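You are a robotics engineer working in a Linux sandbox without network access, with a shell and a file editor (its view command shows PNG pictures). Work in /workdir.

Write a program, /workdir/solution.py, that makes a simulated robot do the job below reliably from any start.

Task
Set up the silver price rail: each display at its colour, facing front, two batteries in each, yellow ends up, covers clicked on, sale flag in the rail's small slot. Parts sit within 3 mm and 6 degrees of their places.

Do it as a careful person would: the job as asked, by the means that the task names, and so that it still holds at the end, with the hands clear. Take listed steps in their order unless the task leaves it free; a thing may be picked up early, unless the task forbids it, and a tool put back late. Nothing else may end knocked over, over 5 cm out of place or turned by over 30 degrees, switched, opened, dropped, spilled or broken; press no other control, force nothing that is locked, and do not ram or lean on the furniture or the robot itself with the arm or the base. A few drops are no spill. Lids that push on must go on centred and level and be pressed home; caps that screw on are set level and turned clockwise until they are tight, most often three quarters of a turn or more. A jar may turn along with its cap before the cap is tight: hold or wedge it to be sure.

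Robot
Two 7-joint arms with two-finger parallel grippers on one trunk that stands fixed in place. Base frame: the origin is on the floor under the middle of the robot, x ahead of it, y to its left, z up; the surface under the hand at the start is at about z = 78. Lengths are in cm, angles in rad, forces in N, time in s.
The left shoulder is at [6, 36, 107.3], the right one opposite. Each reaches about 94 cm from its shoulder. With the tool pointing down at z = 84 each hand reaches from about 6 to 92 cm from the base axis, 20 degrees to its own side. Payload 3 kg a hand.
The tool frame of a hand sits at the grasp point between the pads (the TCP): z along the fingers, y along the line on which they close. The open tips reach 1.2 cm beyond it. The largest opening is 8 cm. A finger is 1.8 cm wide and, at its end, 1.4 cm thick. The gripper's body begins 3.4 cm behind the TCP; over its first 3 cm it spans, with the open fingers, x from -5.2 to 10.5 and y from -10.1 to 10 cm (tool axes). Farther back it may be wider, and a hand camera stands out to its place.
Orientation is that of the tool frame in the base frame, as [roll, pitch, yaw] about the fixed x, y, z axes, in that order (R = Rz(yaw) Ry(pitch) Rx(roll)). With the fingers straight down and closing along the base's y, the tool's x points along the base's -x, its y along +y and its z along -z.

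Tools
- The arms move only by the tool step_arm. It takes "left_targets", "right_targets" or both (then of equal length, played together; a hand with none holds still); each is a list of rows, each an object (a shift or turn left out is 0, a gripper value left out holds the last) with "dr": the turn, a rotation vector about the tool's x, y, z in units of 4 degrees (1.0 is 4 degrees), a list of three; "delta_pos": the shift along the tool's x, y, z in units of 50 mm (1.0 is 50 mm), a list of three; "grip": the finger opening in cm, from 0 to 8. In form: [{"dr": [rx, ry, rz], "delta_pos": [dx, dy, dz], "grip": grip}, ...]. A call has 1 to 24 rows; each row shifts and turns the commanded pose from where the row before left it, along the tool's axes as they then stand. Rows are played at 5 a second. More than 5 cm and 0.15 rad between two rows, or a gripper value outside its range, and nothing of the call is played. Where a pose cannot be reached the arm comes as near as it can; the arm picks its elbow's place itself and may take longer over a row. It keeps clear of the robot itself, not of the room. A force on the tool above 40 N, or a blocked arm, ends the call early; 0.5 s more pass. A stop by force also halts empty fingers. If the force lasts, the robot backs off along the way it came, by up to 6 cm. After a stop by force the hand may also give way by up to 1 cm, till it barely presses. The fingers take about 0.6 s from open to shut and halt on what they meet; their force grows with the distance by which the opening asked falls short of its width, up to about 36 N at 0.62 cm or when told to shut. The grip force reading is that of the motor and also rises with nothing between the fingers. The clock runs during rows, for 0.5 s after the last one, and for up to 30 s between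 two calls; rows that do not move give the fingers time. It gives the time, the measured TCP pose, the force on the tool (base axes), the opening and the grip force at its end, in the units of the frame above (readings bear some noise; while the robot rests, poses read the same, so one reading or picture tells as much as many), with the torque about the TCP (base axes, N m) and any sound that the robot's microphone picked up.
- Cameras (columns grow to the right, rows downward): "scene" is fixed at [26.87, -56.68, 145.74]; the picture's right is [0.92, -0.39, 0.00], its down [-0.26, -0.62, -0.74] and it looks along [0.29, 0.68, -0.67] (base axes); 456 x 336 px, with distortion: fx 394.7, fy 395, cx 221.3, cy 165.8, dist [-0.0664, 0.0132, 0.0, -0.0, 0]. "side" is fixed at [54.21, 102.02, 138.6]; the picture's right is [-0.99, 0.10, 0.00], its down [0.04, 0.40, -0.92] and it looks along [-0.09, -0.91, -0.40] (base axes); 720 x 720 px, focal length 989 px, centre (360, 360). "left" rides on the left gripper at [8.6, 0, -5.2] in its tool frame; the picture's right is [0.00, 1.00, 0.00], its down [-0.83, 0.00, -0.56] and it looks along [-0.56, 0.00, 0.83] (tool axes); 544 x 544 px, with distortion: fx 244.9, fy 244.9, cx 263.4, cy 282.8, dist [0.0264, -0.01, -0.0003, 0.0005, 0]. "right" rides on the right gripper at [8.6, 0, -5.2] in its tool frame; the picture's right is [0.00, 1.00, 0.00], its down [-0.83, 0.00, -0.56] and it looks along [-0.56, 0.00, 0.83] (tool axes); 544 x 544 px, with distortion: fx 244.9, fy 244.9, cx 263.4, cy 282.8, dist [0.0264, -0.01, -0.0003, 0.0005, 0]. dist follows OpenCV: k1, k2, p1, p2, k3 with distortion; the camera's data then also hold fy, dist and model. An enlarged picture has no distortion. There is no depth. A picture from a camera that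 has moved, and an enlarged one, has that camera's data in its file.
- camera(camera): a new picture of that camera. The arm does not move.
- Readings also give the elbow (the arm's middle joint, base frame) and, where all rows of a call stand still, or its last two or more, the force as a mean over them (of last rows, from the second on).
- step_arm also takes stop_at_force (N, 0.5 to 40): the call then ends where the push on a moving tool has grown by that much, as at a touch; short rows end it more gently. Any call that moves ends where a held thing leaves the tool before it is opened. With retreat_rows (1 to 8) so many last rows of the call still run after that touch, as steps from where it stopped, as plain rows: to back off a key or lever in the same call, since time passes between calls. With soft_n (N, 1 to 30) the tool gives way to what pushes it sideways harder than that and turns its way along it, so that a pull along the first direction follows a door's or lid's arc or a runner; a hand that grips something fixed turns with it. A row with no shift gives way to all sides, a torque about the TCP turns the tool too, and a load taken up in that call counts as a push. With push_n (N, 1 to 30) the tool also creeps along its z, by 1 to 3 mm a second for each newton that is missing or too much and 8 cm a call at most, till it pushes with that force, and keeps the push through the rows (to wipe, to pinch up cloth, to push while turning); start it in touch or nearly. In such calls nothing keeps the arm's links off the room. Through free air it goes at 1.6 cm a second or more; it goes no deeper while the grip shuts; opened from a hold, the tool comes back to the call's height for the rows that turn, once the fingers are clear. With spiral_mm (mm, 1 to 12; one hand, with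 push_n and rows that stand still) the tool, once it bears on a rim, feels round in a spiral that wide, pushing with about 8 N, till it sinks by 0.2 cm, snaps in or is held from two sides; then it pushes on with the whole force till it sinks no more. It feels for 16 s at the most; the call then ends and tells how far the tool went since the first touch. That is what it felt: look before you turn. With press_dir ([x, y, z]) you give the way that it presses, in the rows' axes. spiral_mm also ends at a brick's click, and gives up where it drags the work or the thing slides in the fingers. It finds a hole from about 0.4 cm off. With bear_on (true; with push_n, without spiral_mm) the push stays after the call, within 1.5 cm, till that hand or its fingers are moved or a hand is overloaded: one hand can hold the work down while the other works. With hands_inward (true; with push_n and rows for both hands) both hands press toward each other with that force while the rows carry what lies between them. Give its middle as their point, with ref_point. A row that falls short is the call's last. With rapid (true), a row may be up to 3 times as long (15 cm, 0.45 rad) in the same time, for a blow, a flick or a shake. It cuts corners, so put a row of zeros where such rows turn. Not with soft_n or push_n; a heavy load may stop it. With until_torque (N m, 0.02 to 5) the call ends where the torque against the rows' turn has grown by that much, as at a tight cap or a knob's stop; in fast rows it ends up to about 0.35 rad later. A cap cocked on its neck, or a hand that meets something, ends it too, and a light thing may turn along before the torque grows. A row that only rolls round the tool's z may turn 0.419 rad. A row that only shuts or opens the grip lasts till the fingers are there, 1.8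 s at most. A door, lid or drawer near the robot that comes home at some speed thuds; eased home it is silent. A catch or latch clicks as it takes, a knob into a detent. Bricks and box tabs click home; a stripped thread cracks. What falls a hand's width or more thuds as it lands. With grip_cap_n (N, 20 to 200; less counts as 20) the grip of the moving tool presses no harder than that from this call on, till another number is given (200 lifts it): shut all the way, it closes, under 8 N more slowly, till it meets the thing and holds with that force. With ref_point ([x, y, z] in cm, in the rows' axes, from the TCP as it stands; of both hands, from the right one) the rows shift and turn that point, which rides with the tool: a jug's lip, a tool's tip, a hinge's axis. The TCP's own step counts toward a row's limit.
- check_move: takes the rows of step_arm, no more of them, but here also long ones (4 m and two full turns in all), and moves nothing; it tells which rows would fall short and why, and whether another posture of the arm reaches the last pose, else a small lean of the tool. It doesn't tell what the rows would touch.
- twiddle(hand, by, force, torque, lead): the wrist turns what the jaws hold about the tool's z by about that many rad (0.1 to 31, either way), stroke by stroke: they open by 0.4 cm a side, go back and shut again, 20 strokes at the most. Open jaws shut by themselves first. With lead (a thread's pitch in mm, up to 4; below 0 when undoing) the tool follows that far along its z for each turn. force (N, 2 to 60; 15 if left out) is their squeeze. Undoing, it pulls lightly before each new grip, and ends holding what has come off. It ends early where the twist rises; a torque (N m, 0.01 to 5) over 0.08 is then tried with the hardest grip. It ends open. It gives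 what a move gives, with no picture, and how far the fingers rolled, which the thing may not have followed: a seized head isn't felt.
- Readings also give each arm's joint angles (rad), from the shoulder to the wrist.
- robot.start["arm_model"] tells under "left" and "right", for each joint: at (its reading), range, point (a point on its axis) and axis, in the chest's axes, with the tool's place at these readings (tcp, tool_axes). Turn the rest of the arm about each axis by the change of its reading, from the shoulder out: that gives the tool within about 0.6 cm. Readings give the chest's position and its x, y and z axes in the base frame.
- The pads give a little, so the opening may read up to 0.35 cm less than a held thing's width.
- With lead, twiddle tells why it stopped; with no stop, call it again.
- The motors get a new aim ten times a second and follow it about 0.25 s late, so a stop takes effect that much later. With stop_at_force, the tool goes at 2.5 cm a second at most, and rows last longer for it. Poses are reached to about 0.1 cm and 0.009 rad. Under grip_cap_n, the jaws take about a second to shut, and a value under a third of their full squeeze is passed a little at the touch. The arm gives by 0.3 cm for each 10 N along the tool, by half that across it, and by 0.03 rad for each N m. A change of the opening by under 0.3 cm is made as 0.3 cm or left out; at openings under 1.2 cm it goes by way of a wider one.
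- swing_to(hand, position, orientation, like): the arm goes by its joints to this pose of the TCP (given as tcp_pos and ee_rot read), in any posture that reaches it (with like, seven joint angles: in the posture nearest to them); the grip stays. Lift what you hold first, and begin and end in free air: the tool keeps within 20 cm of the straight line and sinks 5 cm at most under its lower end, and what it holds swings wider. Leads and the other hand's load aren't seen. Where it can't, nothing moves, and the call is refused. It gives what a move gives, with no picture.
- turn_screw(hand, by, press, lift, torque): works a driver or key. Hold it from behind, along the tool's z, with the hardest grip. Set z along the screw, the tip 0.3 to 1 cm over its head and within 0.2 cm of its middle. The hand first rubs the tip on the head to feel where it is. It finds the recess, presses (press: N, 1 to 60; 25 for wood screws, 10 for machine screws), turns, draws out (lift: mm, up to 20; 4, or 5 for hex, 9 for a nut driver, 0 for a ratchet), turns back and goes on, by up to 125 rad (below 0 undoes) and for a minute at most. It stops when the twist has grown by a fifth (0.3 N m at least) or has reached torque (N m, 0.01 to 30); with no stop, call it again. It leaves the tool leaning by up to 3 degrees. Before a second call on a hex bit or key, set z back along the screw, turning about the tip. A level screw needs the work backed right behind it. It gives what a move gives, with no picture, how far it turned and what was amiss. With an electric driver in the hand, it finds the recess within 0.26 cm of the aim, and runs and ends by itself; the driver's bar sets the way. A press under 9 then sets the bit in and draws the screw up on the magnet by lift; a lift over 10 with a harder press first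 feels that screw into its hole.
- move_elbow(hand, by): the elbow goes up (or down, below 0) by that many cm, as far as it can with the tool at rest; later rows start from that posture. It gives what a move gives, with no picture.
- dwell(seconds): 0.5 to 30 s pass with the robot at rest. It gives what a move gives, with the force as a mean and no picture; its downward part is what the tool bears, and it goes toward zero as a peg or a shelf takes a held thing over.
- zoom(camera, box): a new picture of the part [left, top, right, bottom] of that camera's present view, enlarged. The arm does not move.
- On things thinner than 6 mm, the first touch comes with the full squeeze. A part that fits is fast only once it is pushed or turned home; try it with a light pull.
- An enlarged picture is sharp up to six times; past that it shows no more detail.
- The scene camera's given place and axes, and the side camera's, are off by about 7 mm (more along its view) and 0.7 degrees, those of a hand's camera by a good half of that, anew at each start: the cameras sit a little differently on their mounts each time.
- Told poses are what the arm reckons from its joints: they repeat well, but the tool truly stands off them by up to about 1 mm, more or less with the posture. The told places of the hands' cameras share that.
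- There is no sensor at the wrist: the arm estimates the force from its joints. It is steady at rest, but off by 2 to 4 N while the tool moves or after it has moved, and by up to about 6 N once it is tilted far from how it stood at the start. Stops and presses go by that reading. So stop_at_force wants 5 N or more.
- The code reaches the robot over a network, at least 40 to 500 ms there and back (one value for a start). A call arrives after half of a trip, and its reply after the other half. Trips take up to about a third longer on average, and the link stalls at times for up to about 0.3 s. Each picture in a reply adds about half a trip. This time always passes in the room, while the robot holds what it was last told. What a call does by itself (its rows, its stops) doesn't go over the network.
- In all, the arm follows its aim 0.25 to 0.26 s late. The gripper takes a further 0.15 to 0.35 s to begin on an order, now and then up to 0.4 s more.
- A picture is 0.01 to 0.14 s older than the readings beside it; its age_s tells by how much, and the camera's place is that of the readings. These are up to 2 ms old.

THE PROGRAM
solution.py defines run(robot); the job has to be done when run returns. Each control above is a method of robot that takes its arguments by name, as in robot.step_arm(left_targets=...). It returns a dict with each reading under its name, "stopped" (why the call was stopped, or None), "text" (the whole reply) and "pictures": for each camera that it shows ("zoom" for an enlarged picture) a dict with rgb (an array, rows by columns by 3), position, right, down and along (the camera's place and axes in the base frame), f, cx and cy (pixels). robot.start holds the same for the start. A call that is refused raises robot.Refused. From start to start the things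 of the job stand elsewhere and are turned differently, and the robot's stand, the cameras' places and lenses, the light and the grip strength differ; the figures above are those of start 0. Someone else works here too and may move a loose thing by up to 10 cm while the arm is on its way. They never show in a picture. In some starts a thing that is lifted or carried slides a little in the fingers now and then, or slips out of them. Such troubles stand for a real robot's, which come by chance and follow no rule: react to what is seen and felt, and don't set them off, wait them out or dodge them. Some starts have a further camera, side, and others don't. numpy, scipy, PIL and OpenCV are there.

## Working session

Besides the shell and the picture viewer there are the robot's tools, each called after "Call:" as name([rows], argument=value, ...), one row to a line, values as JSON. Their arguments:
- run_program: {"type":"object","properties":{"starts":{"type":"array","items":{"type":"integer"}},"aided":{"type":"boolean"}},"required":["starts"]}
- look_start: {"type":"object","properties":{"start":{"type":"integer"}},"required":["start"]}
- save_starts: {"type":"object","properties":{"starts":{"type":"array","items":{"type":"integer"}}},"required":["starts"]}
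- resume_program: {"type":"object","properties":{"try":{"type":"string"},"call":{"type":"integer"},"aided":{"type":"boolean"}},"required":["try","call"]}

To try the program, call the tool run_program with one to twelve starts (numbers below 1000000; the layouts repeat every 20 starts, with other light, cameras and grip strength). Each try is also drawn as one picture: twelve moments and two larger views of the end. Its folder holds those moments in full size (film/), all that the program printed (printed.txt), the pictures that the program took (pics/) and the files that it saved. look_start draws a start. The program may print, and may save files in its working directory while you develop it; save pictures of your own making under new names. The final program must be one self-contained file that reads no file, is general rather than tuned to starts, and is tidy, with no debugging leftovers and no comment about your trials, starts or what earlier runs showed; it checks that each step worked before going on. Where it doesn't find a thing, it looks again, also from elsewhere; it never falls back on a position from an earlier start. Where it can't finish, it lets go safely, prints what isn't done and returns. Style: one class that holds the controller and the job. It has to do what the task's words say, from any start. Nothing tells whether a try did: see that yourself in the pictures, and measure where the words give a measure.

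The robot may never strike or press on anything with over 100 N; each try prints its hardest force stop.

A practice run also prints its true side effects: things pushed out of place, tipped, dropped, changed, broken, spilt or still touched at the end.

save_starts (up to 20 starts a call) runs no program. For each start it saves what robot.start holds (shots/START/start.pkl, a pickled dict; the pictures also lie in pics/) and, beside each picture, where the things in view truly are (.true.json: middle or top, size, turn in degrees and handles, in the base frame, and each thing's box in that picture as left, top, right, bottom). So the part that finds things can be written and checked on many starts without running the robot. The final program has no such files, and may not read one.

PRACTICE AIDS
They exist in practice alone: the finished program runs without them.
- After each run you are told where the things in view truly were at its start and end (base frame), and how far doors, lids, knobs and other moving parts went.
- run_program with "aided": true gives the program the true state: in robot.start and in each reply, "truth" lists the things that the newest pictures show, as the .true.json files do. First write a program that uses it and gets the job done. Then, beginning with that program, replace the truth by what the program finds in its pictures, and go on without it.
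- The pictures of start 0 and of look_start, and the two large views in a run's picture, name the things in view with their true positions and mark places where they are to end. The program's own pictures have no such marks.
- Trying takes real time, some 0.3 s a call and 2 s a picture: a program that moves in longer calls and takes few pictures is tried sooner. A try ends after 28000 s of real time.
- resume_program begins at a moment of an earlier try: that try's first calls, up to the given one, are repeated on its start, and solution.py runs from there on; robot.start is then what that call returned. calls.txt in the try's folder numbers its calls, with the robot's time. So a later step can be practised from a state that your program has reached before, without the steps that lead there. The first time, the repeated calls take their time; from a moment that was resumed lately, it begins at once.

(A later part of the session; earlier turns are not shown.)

View /tmp/m_r.png

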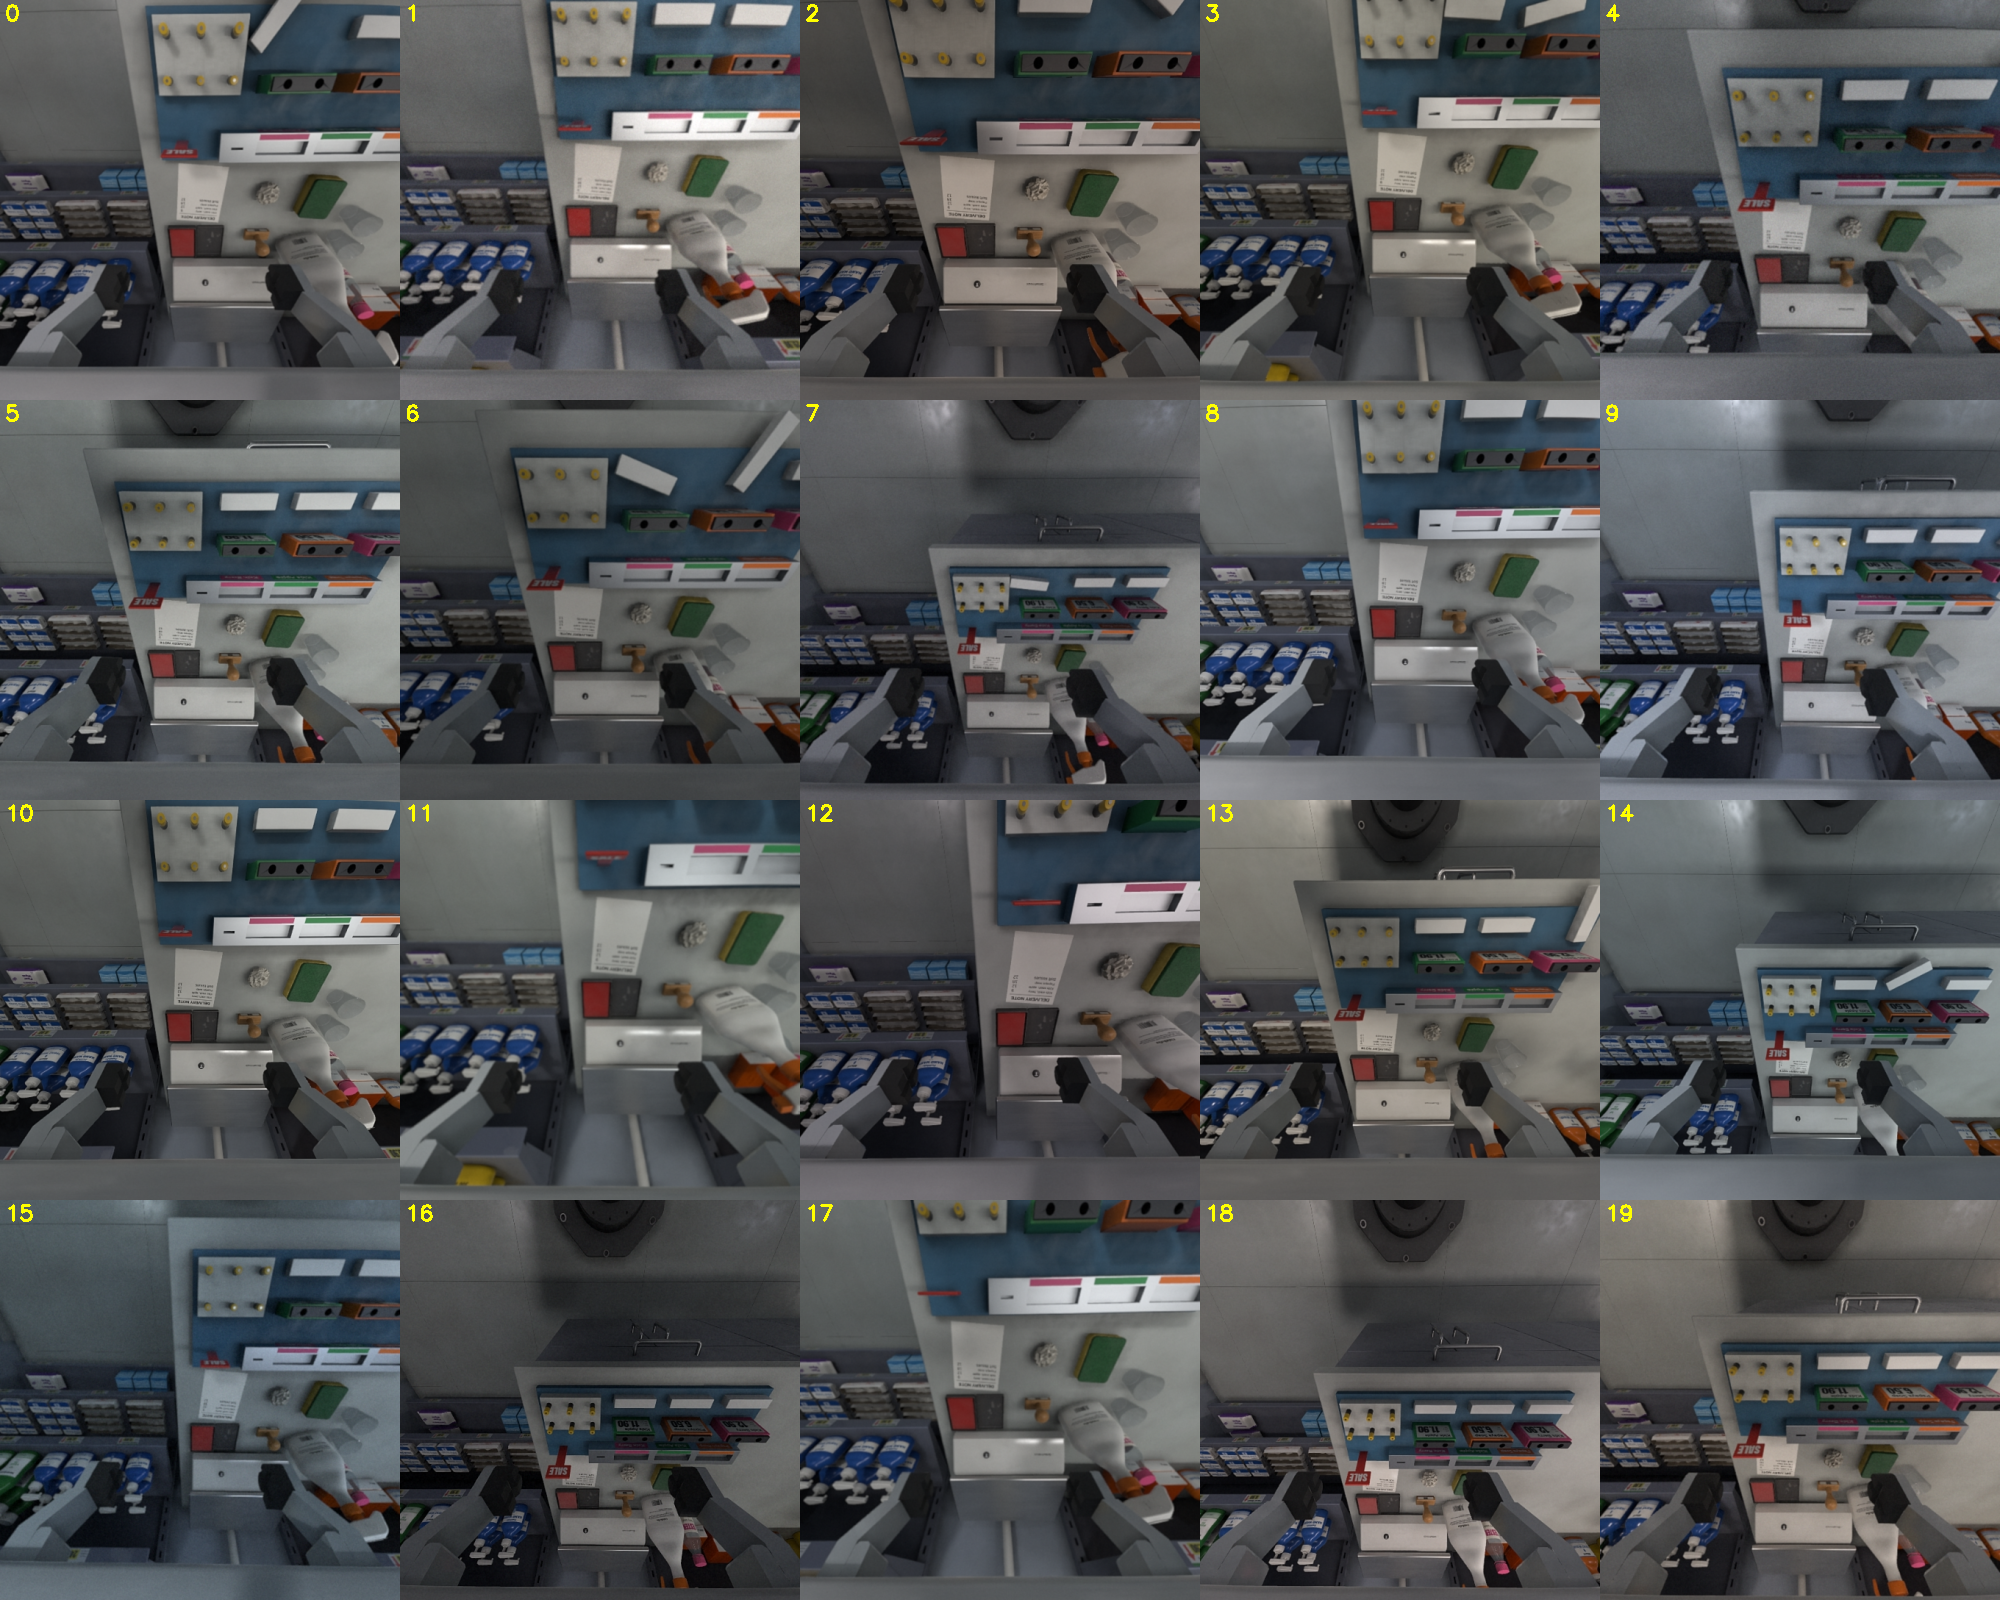

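View /tmp/m_sc.png

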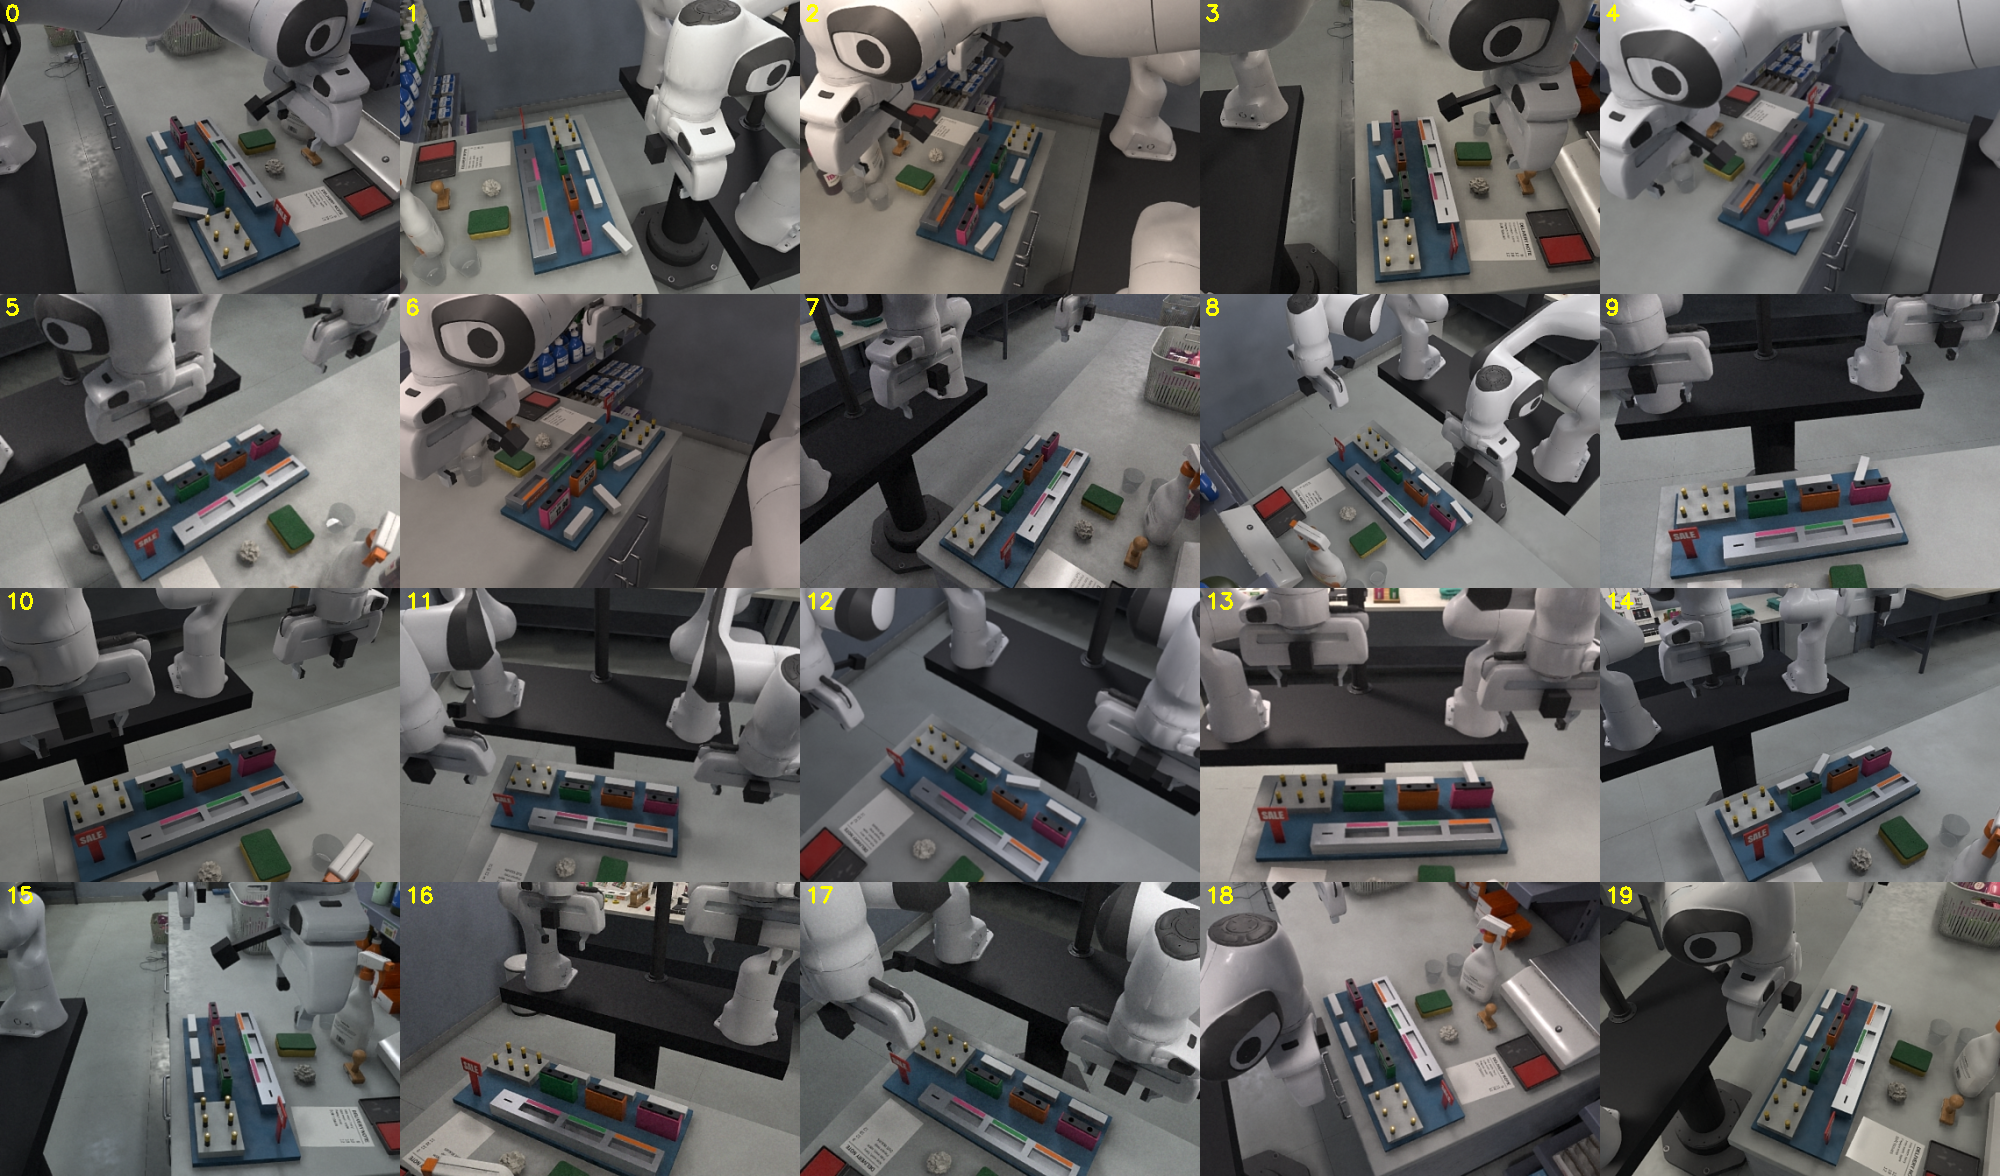

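View /tmp/m_l.png

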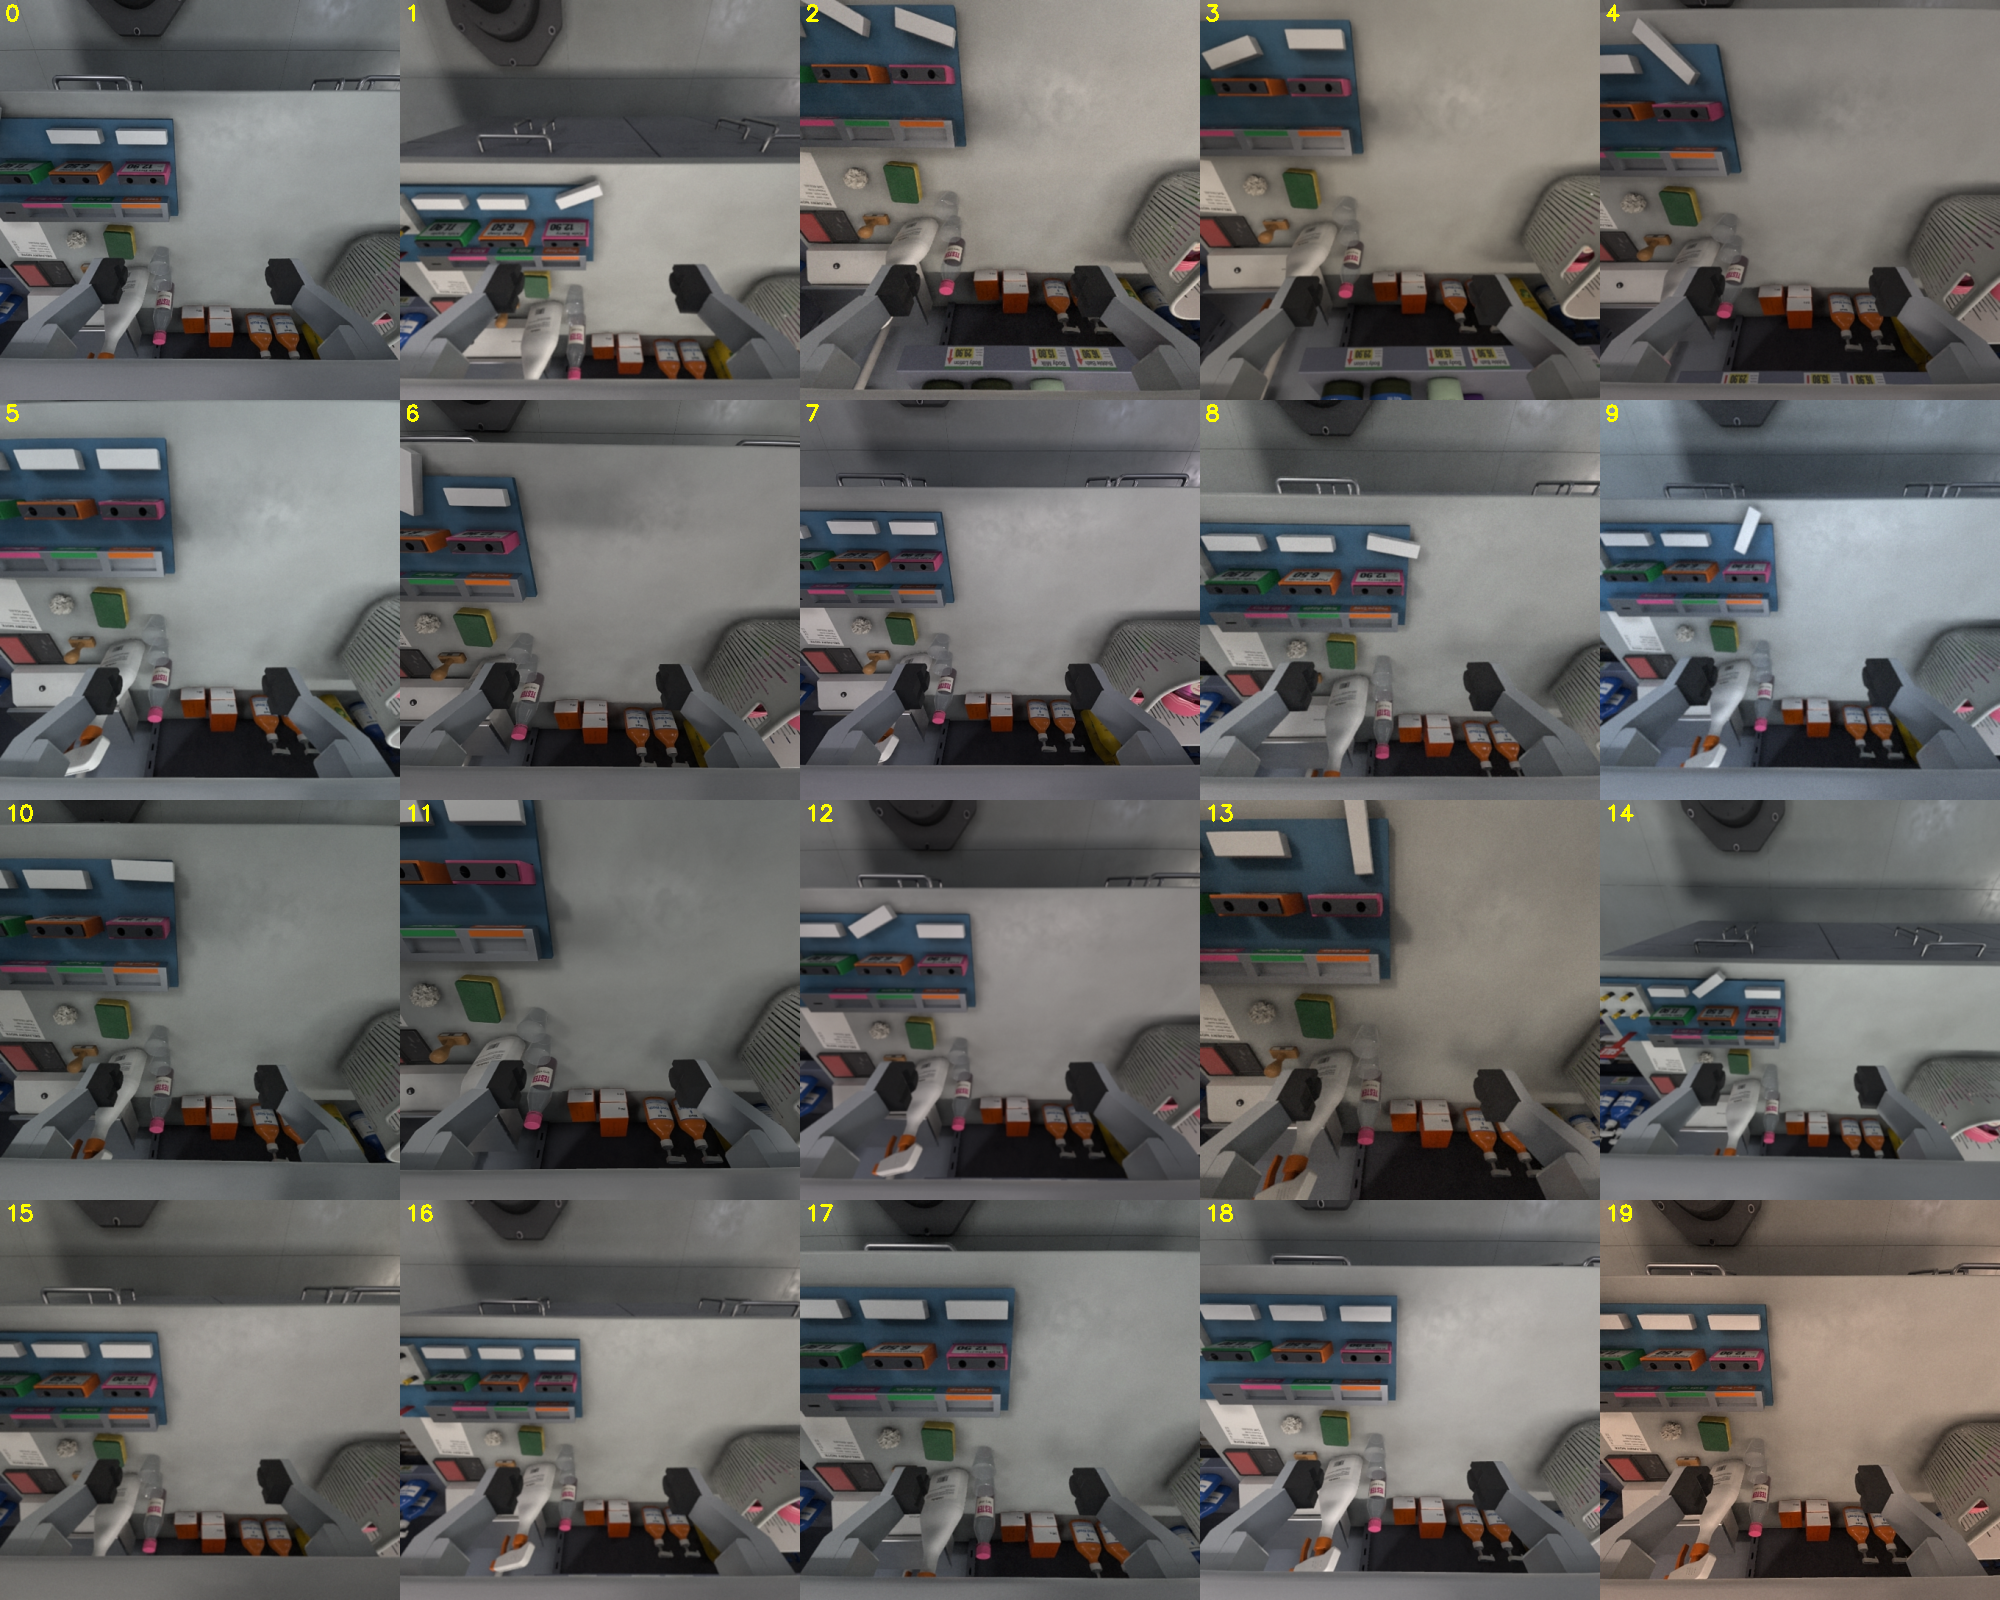

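```bash
mkdir -p /workdir/dev; cd /workdir; cat > dev/lib.py <<'E'
import numpy as np, pickle, json
from scipy.spatial.transform import Rotation as Rot
def down(yaw, pitch=0.0):
    # tool down, closing along base y at yaw 0; pitch>0 leans the fingers toward the camera side
    return Rot.from_euler('z',yaw).as_matrix()@np.diag([-1.,1,-1])@Rot.from_euler('y',pitch).as_matrix()
class Ctl:
    def __init__(s,robot):
        s.r=robot; s.last=robot.start; s.log=[]
    def pose(s,h):
        return np.array(s.last[h+'_tcp_pos'],float), Rot.from_euler('xyz',s.last[h+'_ee_rot']).as_matrix()
    def call(s,name,**k):
        o=getattr(s.r,name)(**k)
        if 'left_tcp_pos' in o: s.last=o
        s.log.append((name,k,o))
        return o
    def rows(s,h,p,R,step=4.0,turn=0.14,grip=None):
        p0,R0=s.pose(h)
        if R is None: R=R0
        p=np.array(p,float)
        rv=Rot.from_matrix(R0.T@R).as_rotvec()
        n=int(max(1,np.ceil(np.linalg.norm(p-p0)/step),np.ceil(np.linalg.norm(rv)/turn)))
        out=[];Rc=R0
        for i in range(n):
            row={'delta_pos':list(map(float,Rc.T@(p-p0)/n/5)),'dr':list(map(float,rv/n/np.radians(4)))}
            if grip is not None: row['grip']=grip
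            out.append(row); Rc=Rc@Rot.from_rotvec(rv/n).as_matrix()
        return out
    def move(s,h,p,R=None,step=4.0,grip=None,**k):
        rows=s.rows(h,p,R,step=step,grip=grip)
        for i in range(0,len(rows),24):
            o=s.call('step_arm',**{h+'_targets':rows[i:i+24]},**k)
        pp,RR=s.pose(h)
        print('move',h,np.round(p,2),'err',np.round(pp-p,2),'rot',None if R is None else np.round(Rot.from_matrix(RR@R.T).as_rotvec(),4),'t',o['t'],o['stopped'],'F',o[h+'_ft_force'],'w',o[h+'_width'],'J',o[h+'_joint angles'],list(o.get('pictures',{})))
        return o
    def save(s):
        pickle.dump(s.log,open('log.pkl','wb'))
E
cat > dev/e1.py <<'E'
def run(robot):
    c=Ctl(robot)
    h='right'
    o=c.move('left',[45,45,112],down(0))
    print(o['text']); print(o.keys())
    c.move(h,[62,-8,104],down(0))
    o=c.call('camera',camera=h); print(o['text'],o.keys())
    c.move(h,[58,-10,95],down(0))
    o=c.call('camera',camera=h)
    o=c.call('zoom',camera=h,box=[150,60,400,310]); print(o['text'],o.keys(),{k:v for k,v in o['pictures']['zoom'].items() if k!='rgb'},o['pictures']['zoom']['rgb'].shape)
    c.move(h,[45,-10,93],down(0))
    o=c.call('camera',camera=h)
    o=c.call('zoom',camera=h,box=[100,150,400,450])
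    c.move(h,[50,-21,93],down(0))
    o=c.call('camera',camera=h)
    o=c.call('zoom',camera=h,box=[100,100,400,400])
    c.move(h,[58,-8,96],down(np.pi/2))
    o=c.call('camera',camera=h)
    o=c.call('zoom',camera=h,box=[100,100,400,400])
    c.move(h,[58,-8,96],down(0))
    c.move(h,[58,-15,96],down(-np.pi/2))
    o=c.call('camera',camera=h)
    o=c.call('zoom',camera=h,box=[100,100,400,400])
    c.save()
E
cat dev/lib.py dev/e1.py > solution.py
```

```text
(no output)
```

Call:
run_program(starts=[0], aided=true)

```text
start 0: the program ran to its end; ended at 22 s after 19 calls; force stops 0; side effects: none; picture: runs/002_start0/film.png
truly, at the start (base frame, cm): price display middle [53.5, 4.1, 82.0], turned -90.0 degrees; battery middle [53.0, -16.0, 81.9], turned -90.0 degrees; battery middle [53.0, -20.5, 81.9], turned -90.0 degrees; price display middle [53.5, -7.3, 82.0], turned -90.0 degrees; battery middle [53.0, -25.0, 81.9], turned -90.0 degrees; battery middle [48.0, -16.0, 81.9], turned -90.0 degrees; price display middle [53.5, 15.5, 82.0], turned -90.0 degrees; battery middle [48.0, -20.5, 81.9], turned -90.0 degrees; battery middle [48.0, -25.0, 81.9], turned -90.0 degrees; sale flag middle [61.8, -23.5, 83.6], turned -90.0 degrees; battery cover middle [47.5, 4.1, 80.4], turned -90.0 degrees; battery cover middle [46.1, -10.5, 80.4], turned 142.0 degrees; battery cover middle [47.5, 15.5, 80.4], turned -90.0 degrees; delivery note middle [74.4, -20.0, 78.0], turned -95.0 degrees; parts board middle [55.2, -3.5, 79.6], turned -90.0 degrees; crumpled paper middle [73.1, -5.6, 79.6]
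truly, at the end (base frame, cm): price display middle [53.5, 4.1, 82.0], turned -90.0 degrees; battery middle [53.0, -16.0, 81.9], turned -90.0 degrees; battery middle [53.0, -20.5, 81.9], turned -90.0 degrees; price display middle [53.5, -7.3, 82.0], turned -90.0 degrees; battery middle [53.0, -25.0, 81.9], turned -90.0 degrees; battery middle [48.0, -16.0, 81.9], turned -90.0 degrees; price display middle [53.5, 15.5, 82.0], turned -90.0 degrees; battery middle [48.0, -20.5, 81.9], turned -90.0 degrees; battery middle [48.0, -25.0, 81.9], turned -90.0 degrees; sale flag middle [61.8, -23.5, 83.6], turned -90.0 degrees; battery cover middle [47.5, 4.1, 80.4], turned -90.0 degrees; battery cover middle [46.1, -10.5, 80.4], turned 142.0 degrees; battery cover middle [47.5, 15.5, 80.4], turned -90.0 degrees; parts board middle [55.2, -3.5, 79.6], turned -90.0 degrees; price rail middle [62.5, 1.0, 80.9], turned -90.0 degrees; crumpled paper middle [73.1, -5.6, 79.6]
rot: [3.141, 0.0, 3.142]
right_ft_force: [0.8, 0.4, -0.3]
right_wrist_torque: [-0.09, 0.02, -0.03]
right_width: 8.0
right_grasp_force: 0.0
right_joint angles: [0.168, 0.091, 0.091, 1.92, -0.01, 1.131, 0.264]
right_elbow: [16.81, -33.38, 138.01]
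left joints allow a turn about the tool's z of: [4.363, -3.316]
chest position: [-0.0, 0.0, 107.31]
chest axes: [[1.0, 0.0, -0.0001], [0.0, 1.0, 0.0001], [0.0001, -0.0001, 1.0]]
dict_keys(['stopped', 'text', 't', 'left_tcp_pos', 'left_ee_rot', 'left_ft_force', 'left_wrist_torque', 'left_width', 'left_grasp_force', 'left_joint angles', 'left_elbow', 'right_tcp_pos', 'right_ee_rot', 'right_ft_force', 'right_wrist_torque', 'right_width', 'right_grasp_force', 'right_joint angles', 'right_elbow', "left joints allow a turn about the tool's z of", 'chest position', 'chest axes', 'truth', 'pictures'])
move right [ 62  -8 104] err [-0.03 -0.08  0.03] rot [-0.0036  0.     -0.0016] t 3.6 None F [-0.1, 0.9, 2.2] w 8.0 J [0.302, 0.264, 0.178, 1.805, -0.056, 1.079, 0.501] []
taken dict_keys(['stopped', 'text', 'taken', 'truth', 'pictures'])
move right [ 58 -10  95] err [ 0.03  0.05 -0.03] rot [-0.0006 -0.002  -0.0016] t 5.3 None F [0.7, 1.7, 2.0] w 8.0 J [0.297, 0.25, 0.173, 2.077, -0.059, 0.817, 0.506] []
2.19 times; it has an f, cx and cy of its own dict_keys(['stopped', 'text', '2.19 times; it has an f, cx and cy of its own', 'truth', 'pictures']) {'position': array([ 49.32,  -9.84, 100.1 ]), 'right': array([1.3e-03, 1.0e+00, 1.0e-04]), 'down': array([ 0.8272, -0.0011,  0.562 ]), 'along': array([ 5.620e-01, -7.000e-04, -8.272e-01]), 'f': 536.2, 'cx': 247.2, 'cy': 482.4, 'age_s': 0.023} (544, 544, 3)
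move right [ 45 -10  93] err [-0.08  0.04  0.01] rot [0.0036 0.     0.0004] t 7.7 None F [-0.4, 1.1, 0.3] w 8.0 J [0.353, -0.012, 0.237, 2.494, 0.009, 0.656, 0.581] []
move right [ 50 -21  93] err [ 0.07 -0.01  0.01] rot [0.0066 0.003  0.0004] t 10.1 None F [0.1, 3.3, -0.8] w 8.0 J [0.222, -0.016, 0.105, 2.498, 0.014, 0.66, 0.314] []
move right [58 -8 96] err [ 0.03  0.03 -0.14] rot [-0.009   0.0036  0.0038] t 14.1 None F [-0.9, -1.4, 0.8] w 8.0 J [0.244, 0.269, 0.264, 2.028, -0.098, 0.862, -1.012] []
move right [58 -8 96] err [0.01 0.03 0.04] rot [ 0.0016 -0.009  -0.0036] t 18.1 None F [1.2, -0.2, 0.9] w 8.0 J [0.407, 0.251, 0.093, 2.044, -0.035, 0.84, 0.524] []
move right [ 58 -15  96] err [-0.02  0.07  0.08] rot [ 0.001   0.0016 -0.0038] t 21.3 None F [2.2, 2.3, 1.9] w 8.0 J [0.475, 0.176, -0.091, 2.147, 0.023, 0.822, 1.943] []
```

```bash
cd /workdir; ls runs/002_start0 runs/002_start0/*/; cat runs/002_start0/calls.txt | cut -c1-200; python3 - <<'E'
import cv2,glob,numpy as np
fs=sorted(glob.glob('runs/002_start0/pics/*.png'))
print(fs)
fs=[f for f in fs if '000_' not in f]
ims=[cv2.imread(f) for f in fs]
while len(ims)%4: ims.append(ims[0]*0)
cv2.imwrite('/tmp/a.png',np.vstack([np.hstack(ims[i:i+4]) for i in range(0,len(ims),4)]))
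E
```

```text
runs/002_start0:
calls.txt
film
film.png
log.pkl
pics
printed.txt
solution.py

runs/002_start0/film/:
00_0s.png
01_0s.png
02_5s.png
03_5s.png
04_5s.png
05_10s.png
06_10s.png
07_18s.png
08_18s.png
09_18s.png
10_22s.png
11_22s.png

runs/002_start0/pics/:
000_left.json
000_left.png
000_right.json
000_right.png
000_scene.json
000_scene.png
000_side.json
000_side.png
003_right.json
003_right.png
006_right.json
006_right.png
007_zoom.json
007_zoom.png
009_right.json
009_right.png
010_zoom.json
010_zoom.png
012_right.json
012_right.png
014_zoom.json
014_zoom.png
016_right.json
016_right.png
017_zoom.json
017_zoom.png
021_right.json
021_right.png
022_zoom.json
022_zoom.png
1 2.0 s step_arm
2 3.6 s step_arm
3 3.8 s camera
4 5.3 s step_arm
5 5.6 s camera
6 6.0 s zoom
7 7.7 s step_arm
8 8.0 s camera
9 8.4 s zoom
10 10.1 s step_arm
11 10.3 s camera
12 10.7 s zoom
13 14.1 s step_arm
14 14.4 s camera
15 14.8 s zoom
16 18.1 s step_arm
17 21.3 s step_arm
18 21.6 s camera
19 22.0 s zoom
['runs/002_start0/pics/000_left.png', 'runs/002_start0/pics/000_right.png', 'runs/002_start0/pics/000_scene.png', 'runs/002_start0/pics/000_side.png', 'runs/002_start0/pics/003_right.png', 'runs/002_start0/pics/006_right.png', 'runs/002_start0/pics/007_zoom.png', 'runs/002_start0/pics/009_right.png', 'runs/002_start0/pics/010_zoom.png', 'runs/002_start0/pics/012_right.png', 'runs/002_start0/pics/014_zoom.png', 'runs/002_start0/pics/016_right.png', 'runs/002_start0/pics/017_zoom.png', 'runs/002_start0/pics/021_right.png', 'runs/002_start0/pics/022_zoom.png']
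```

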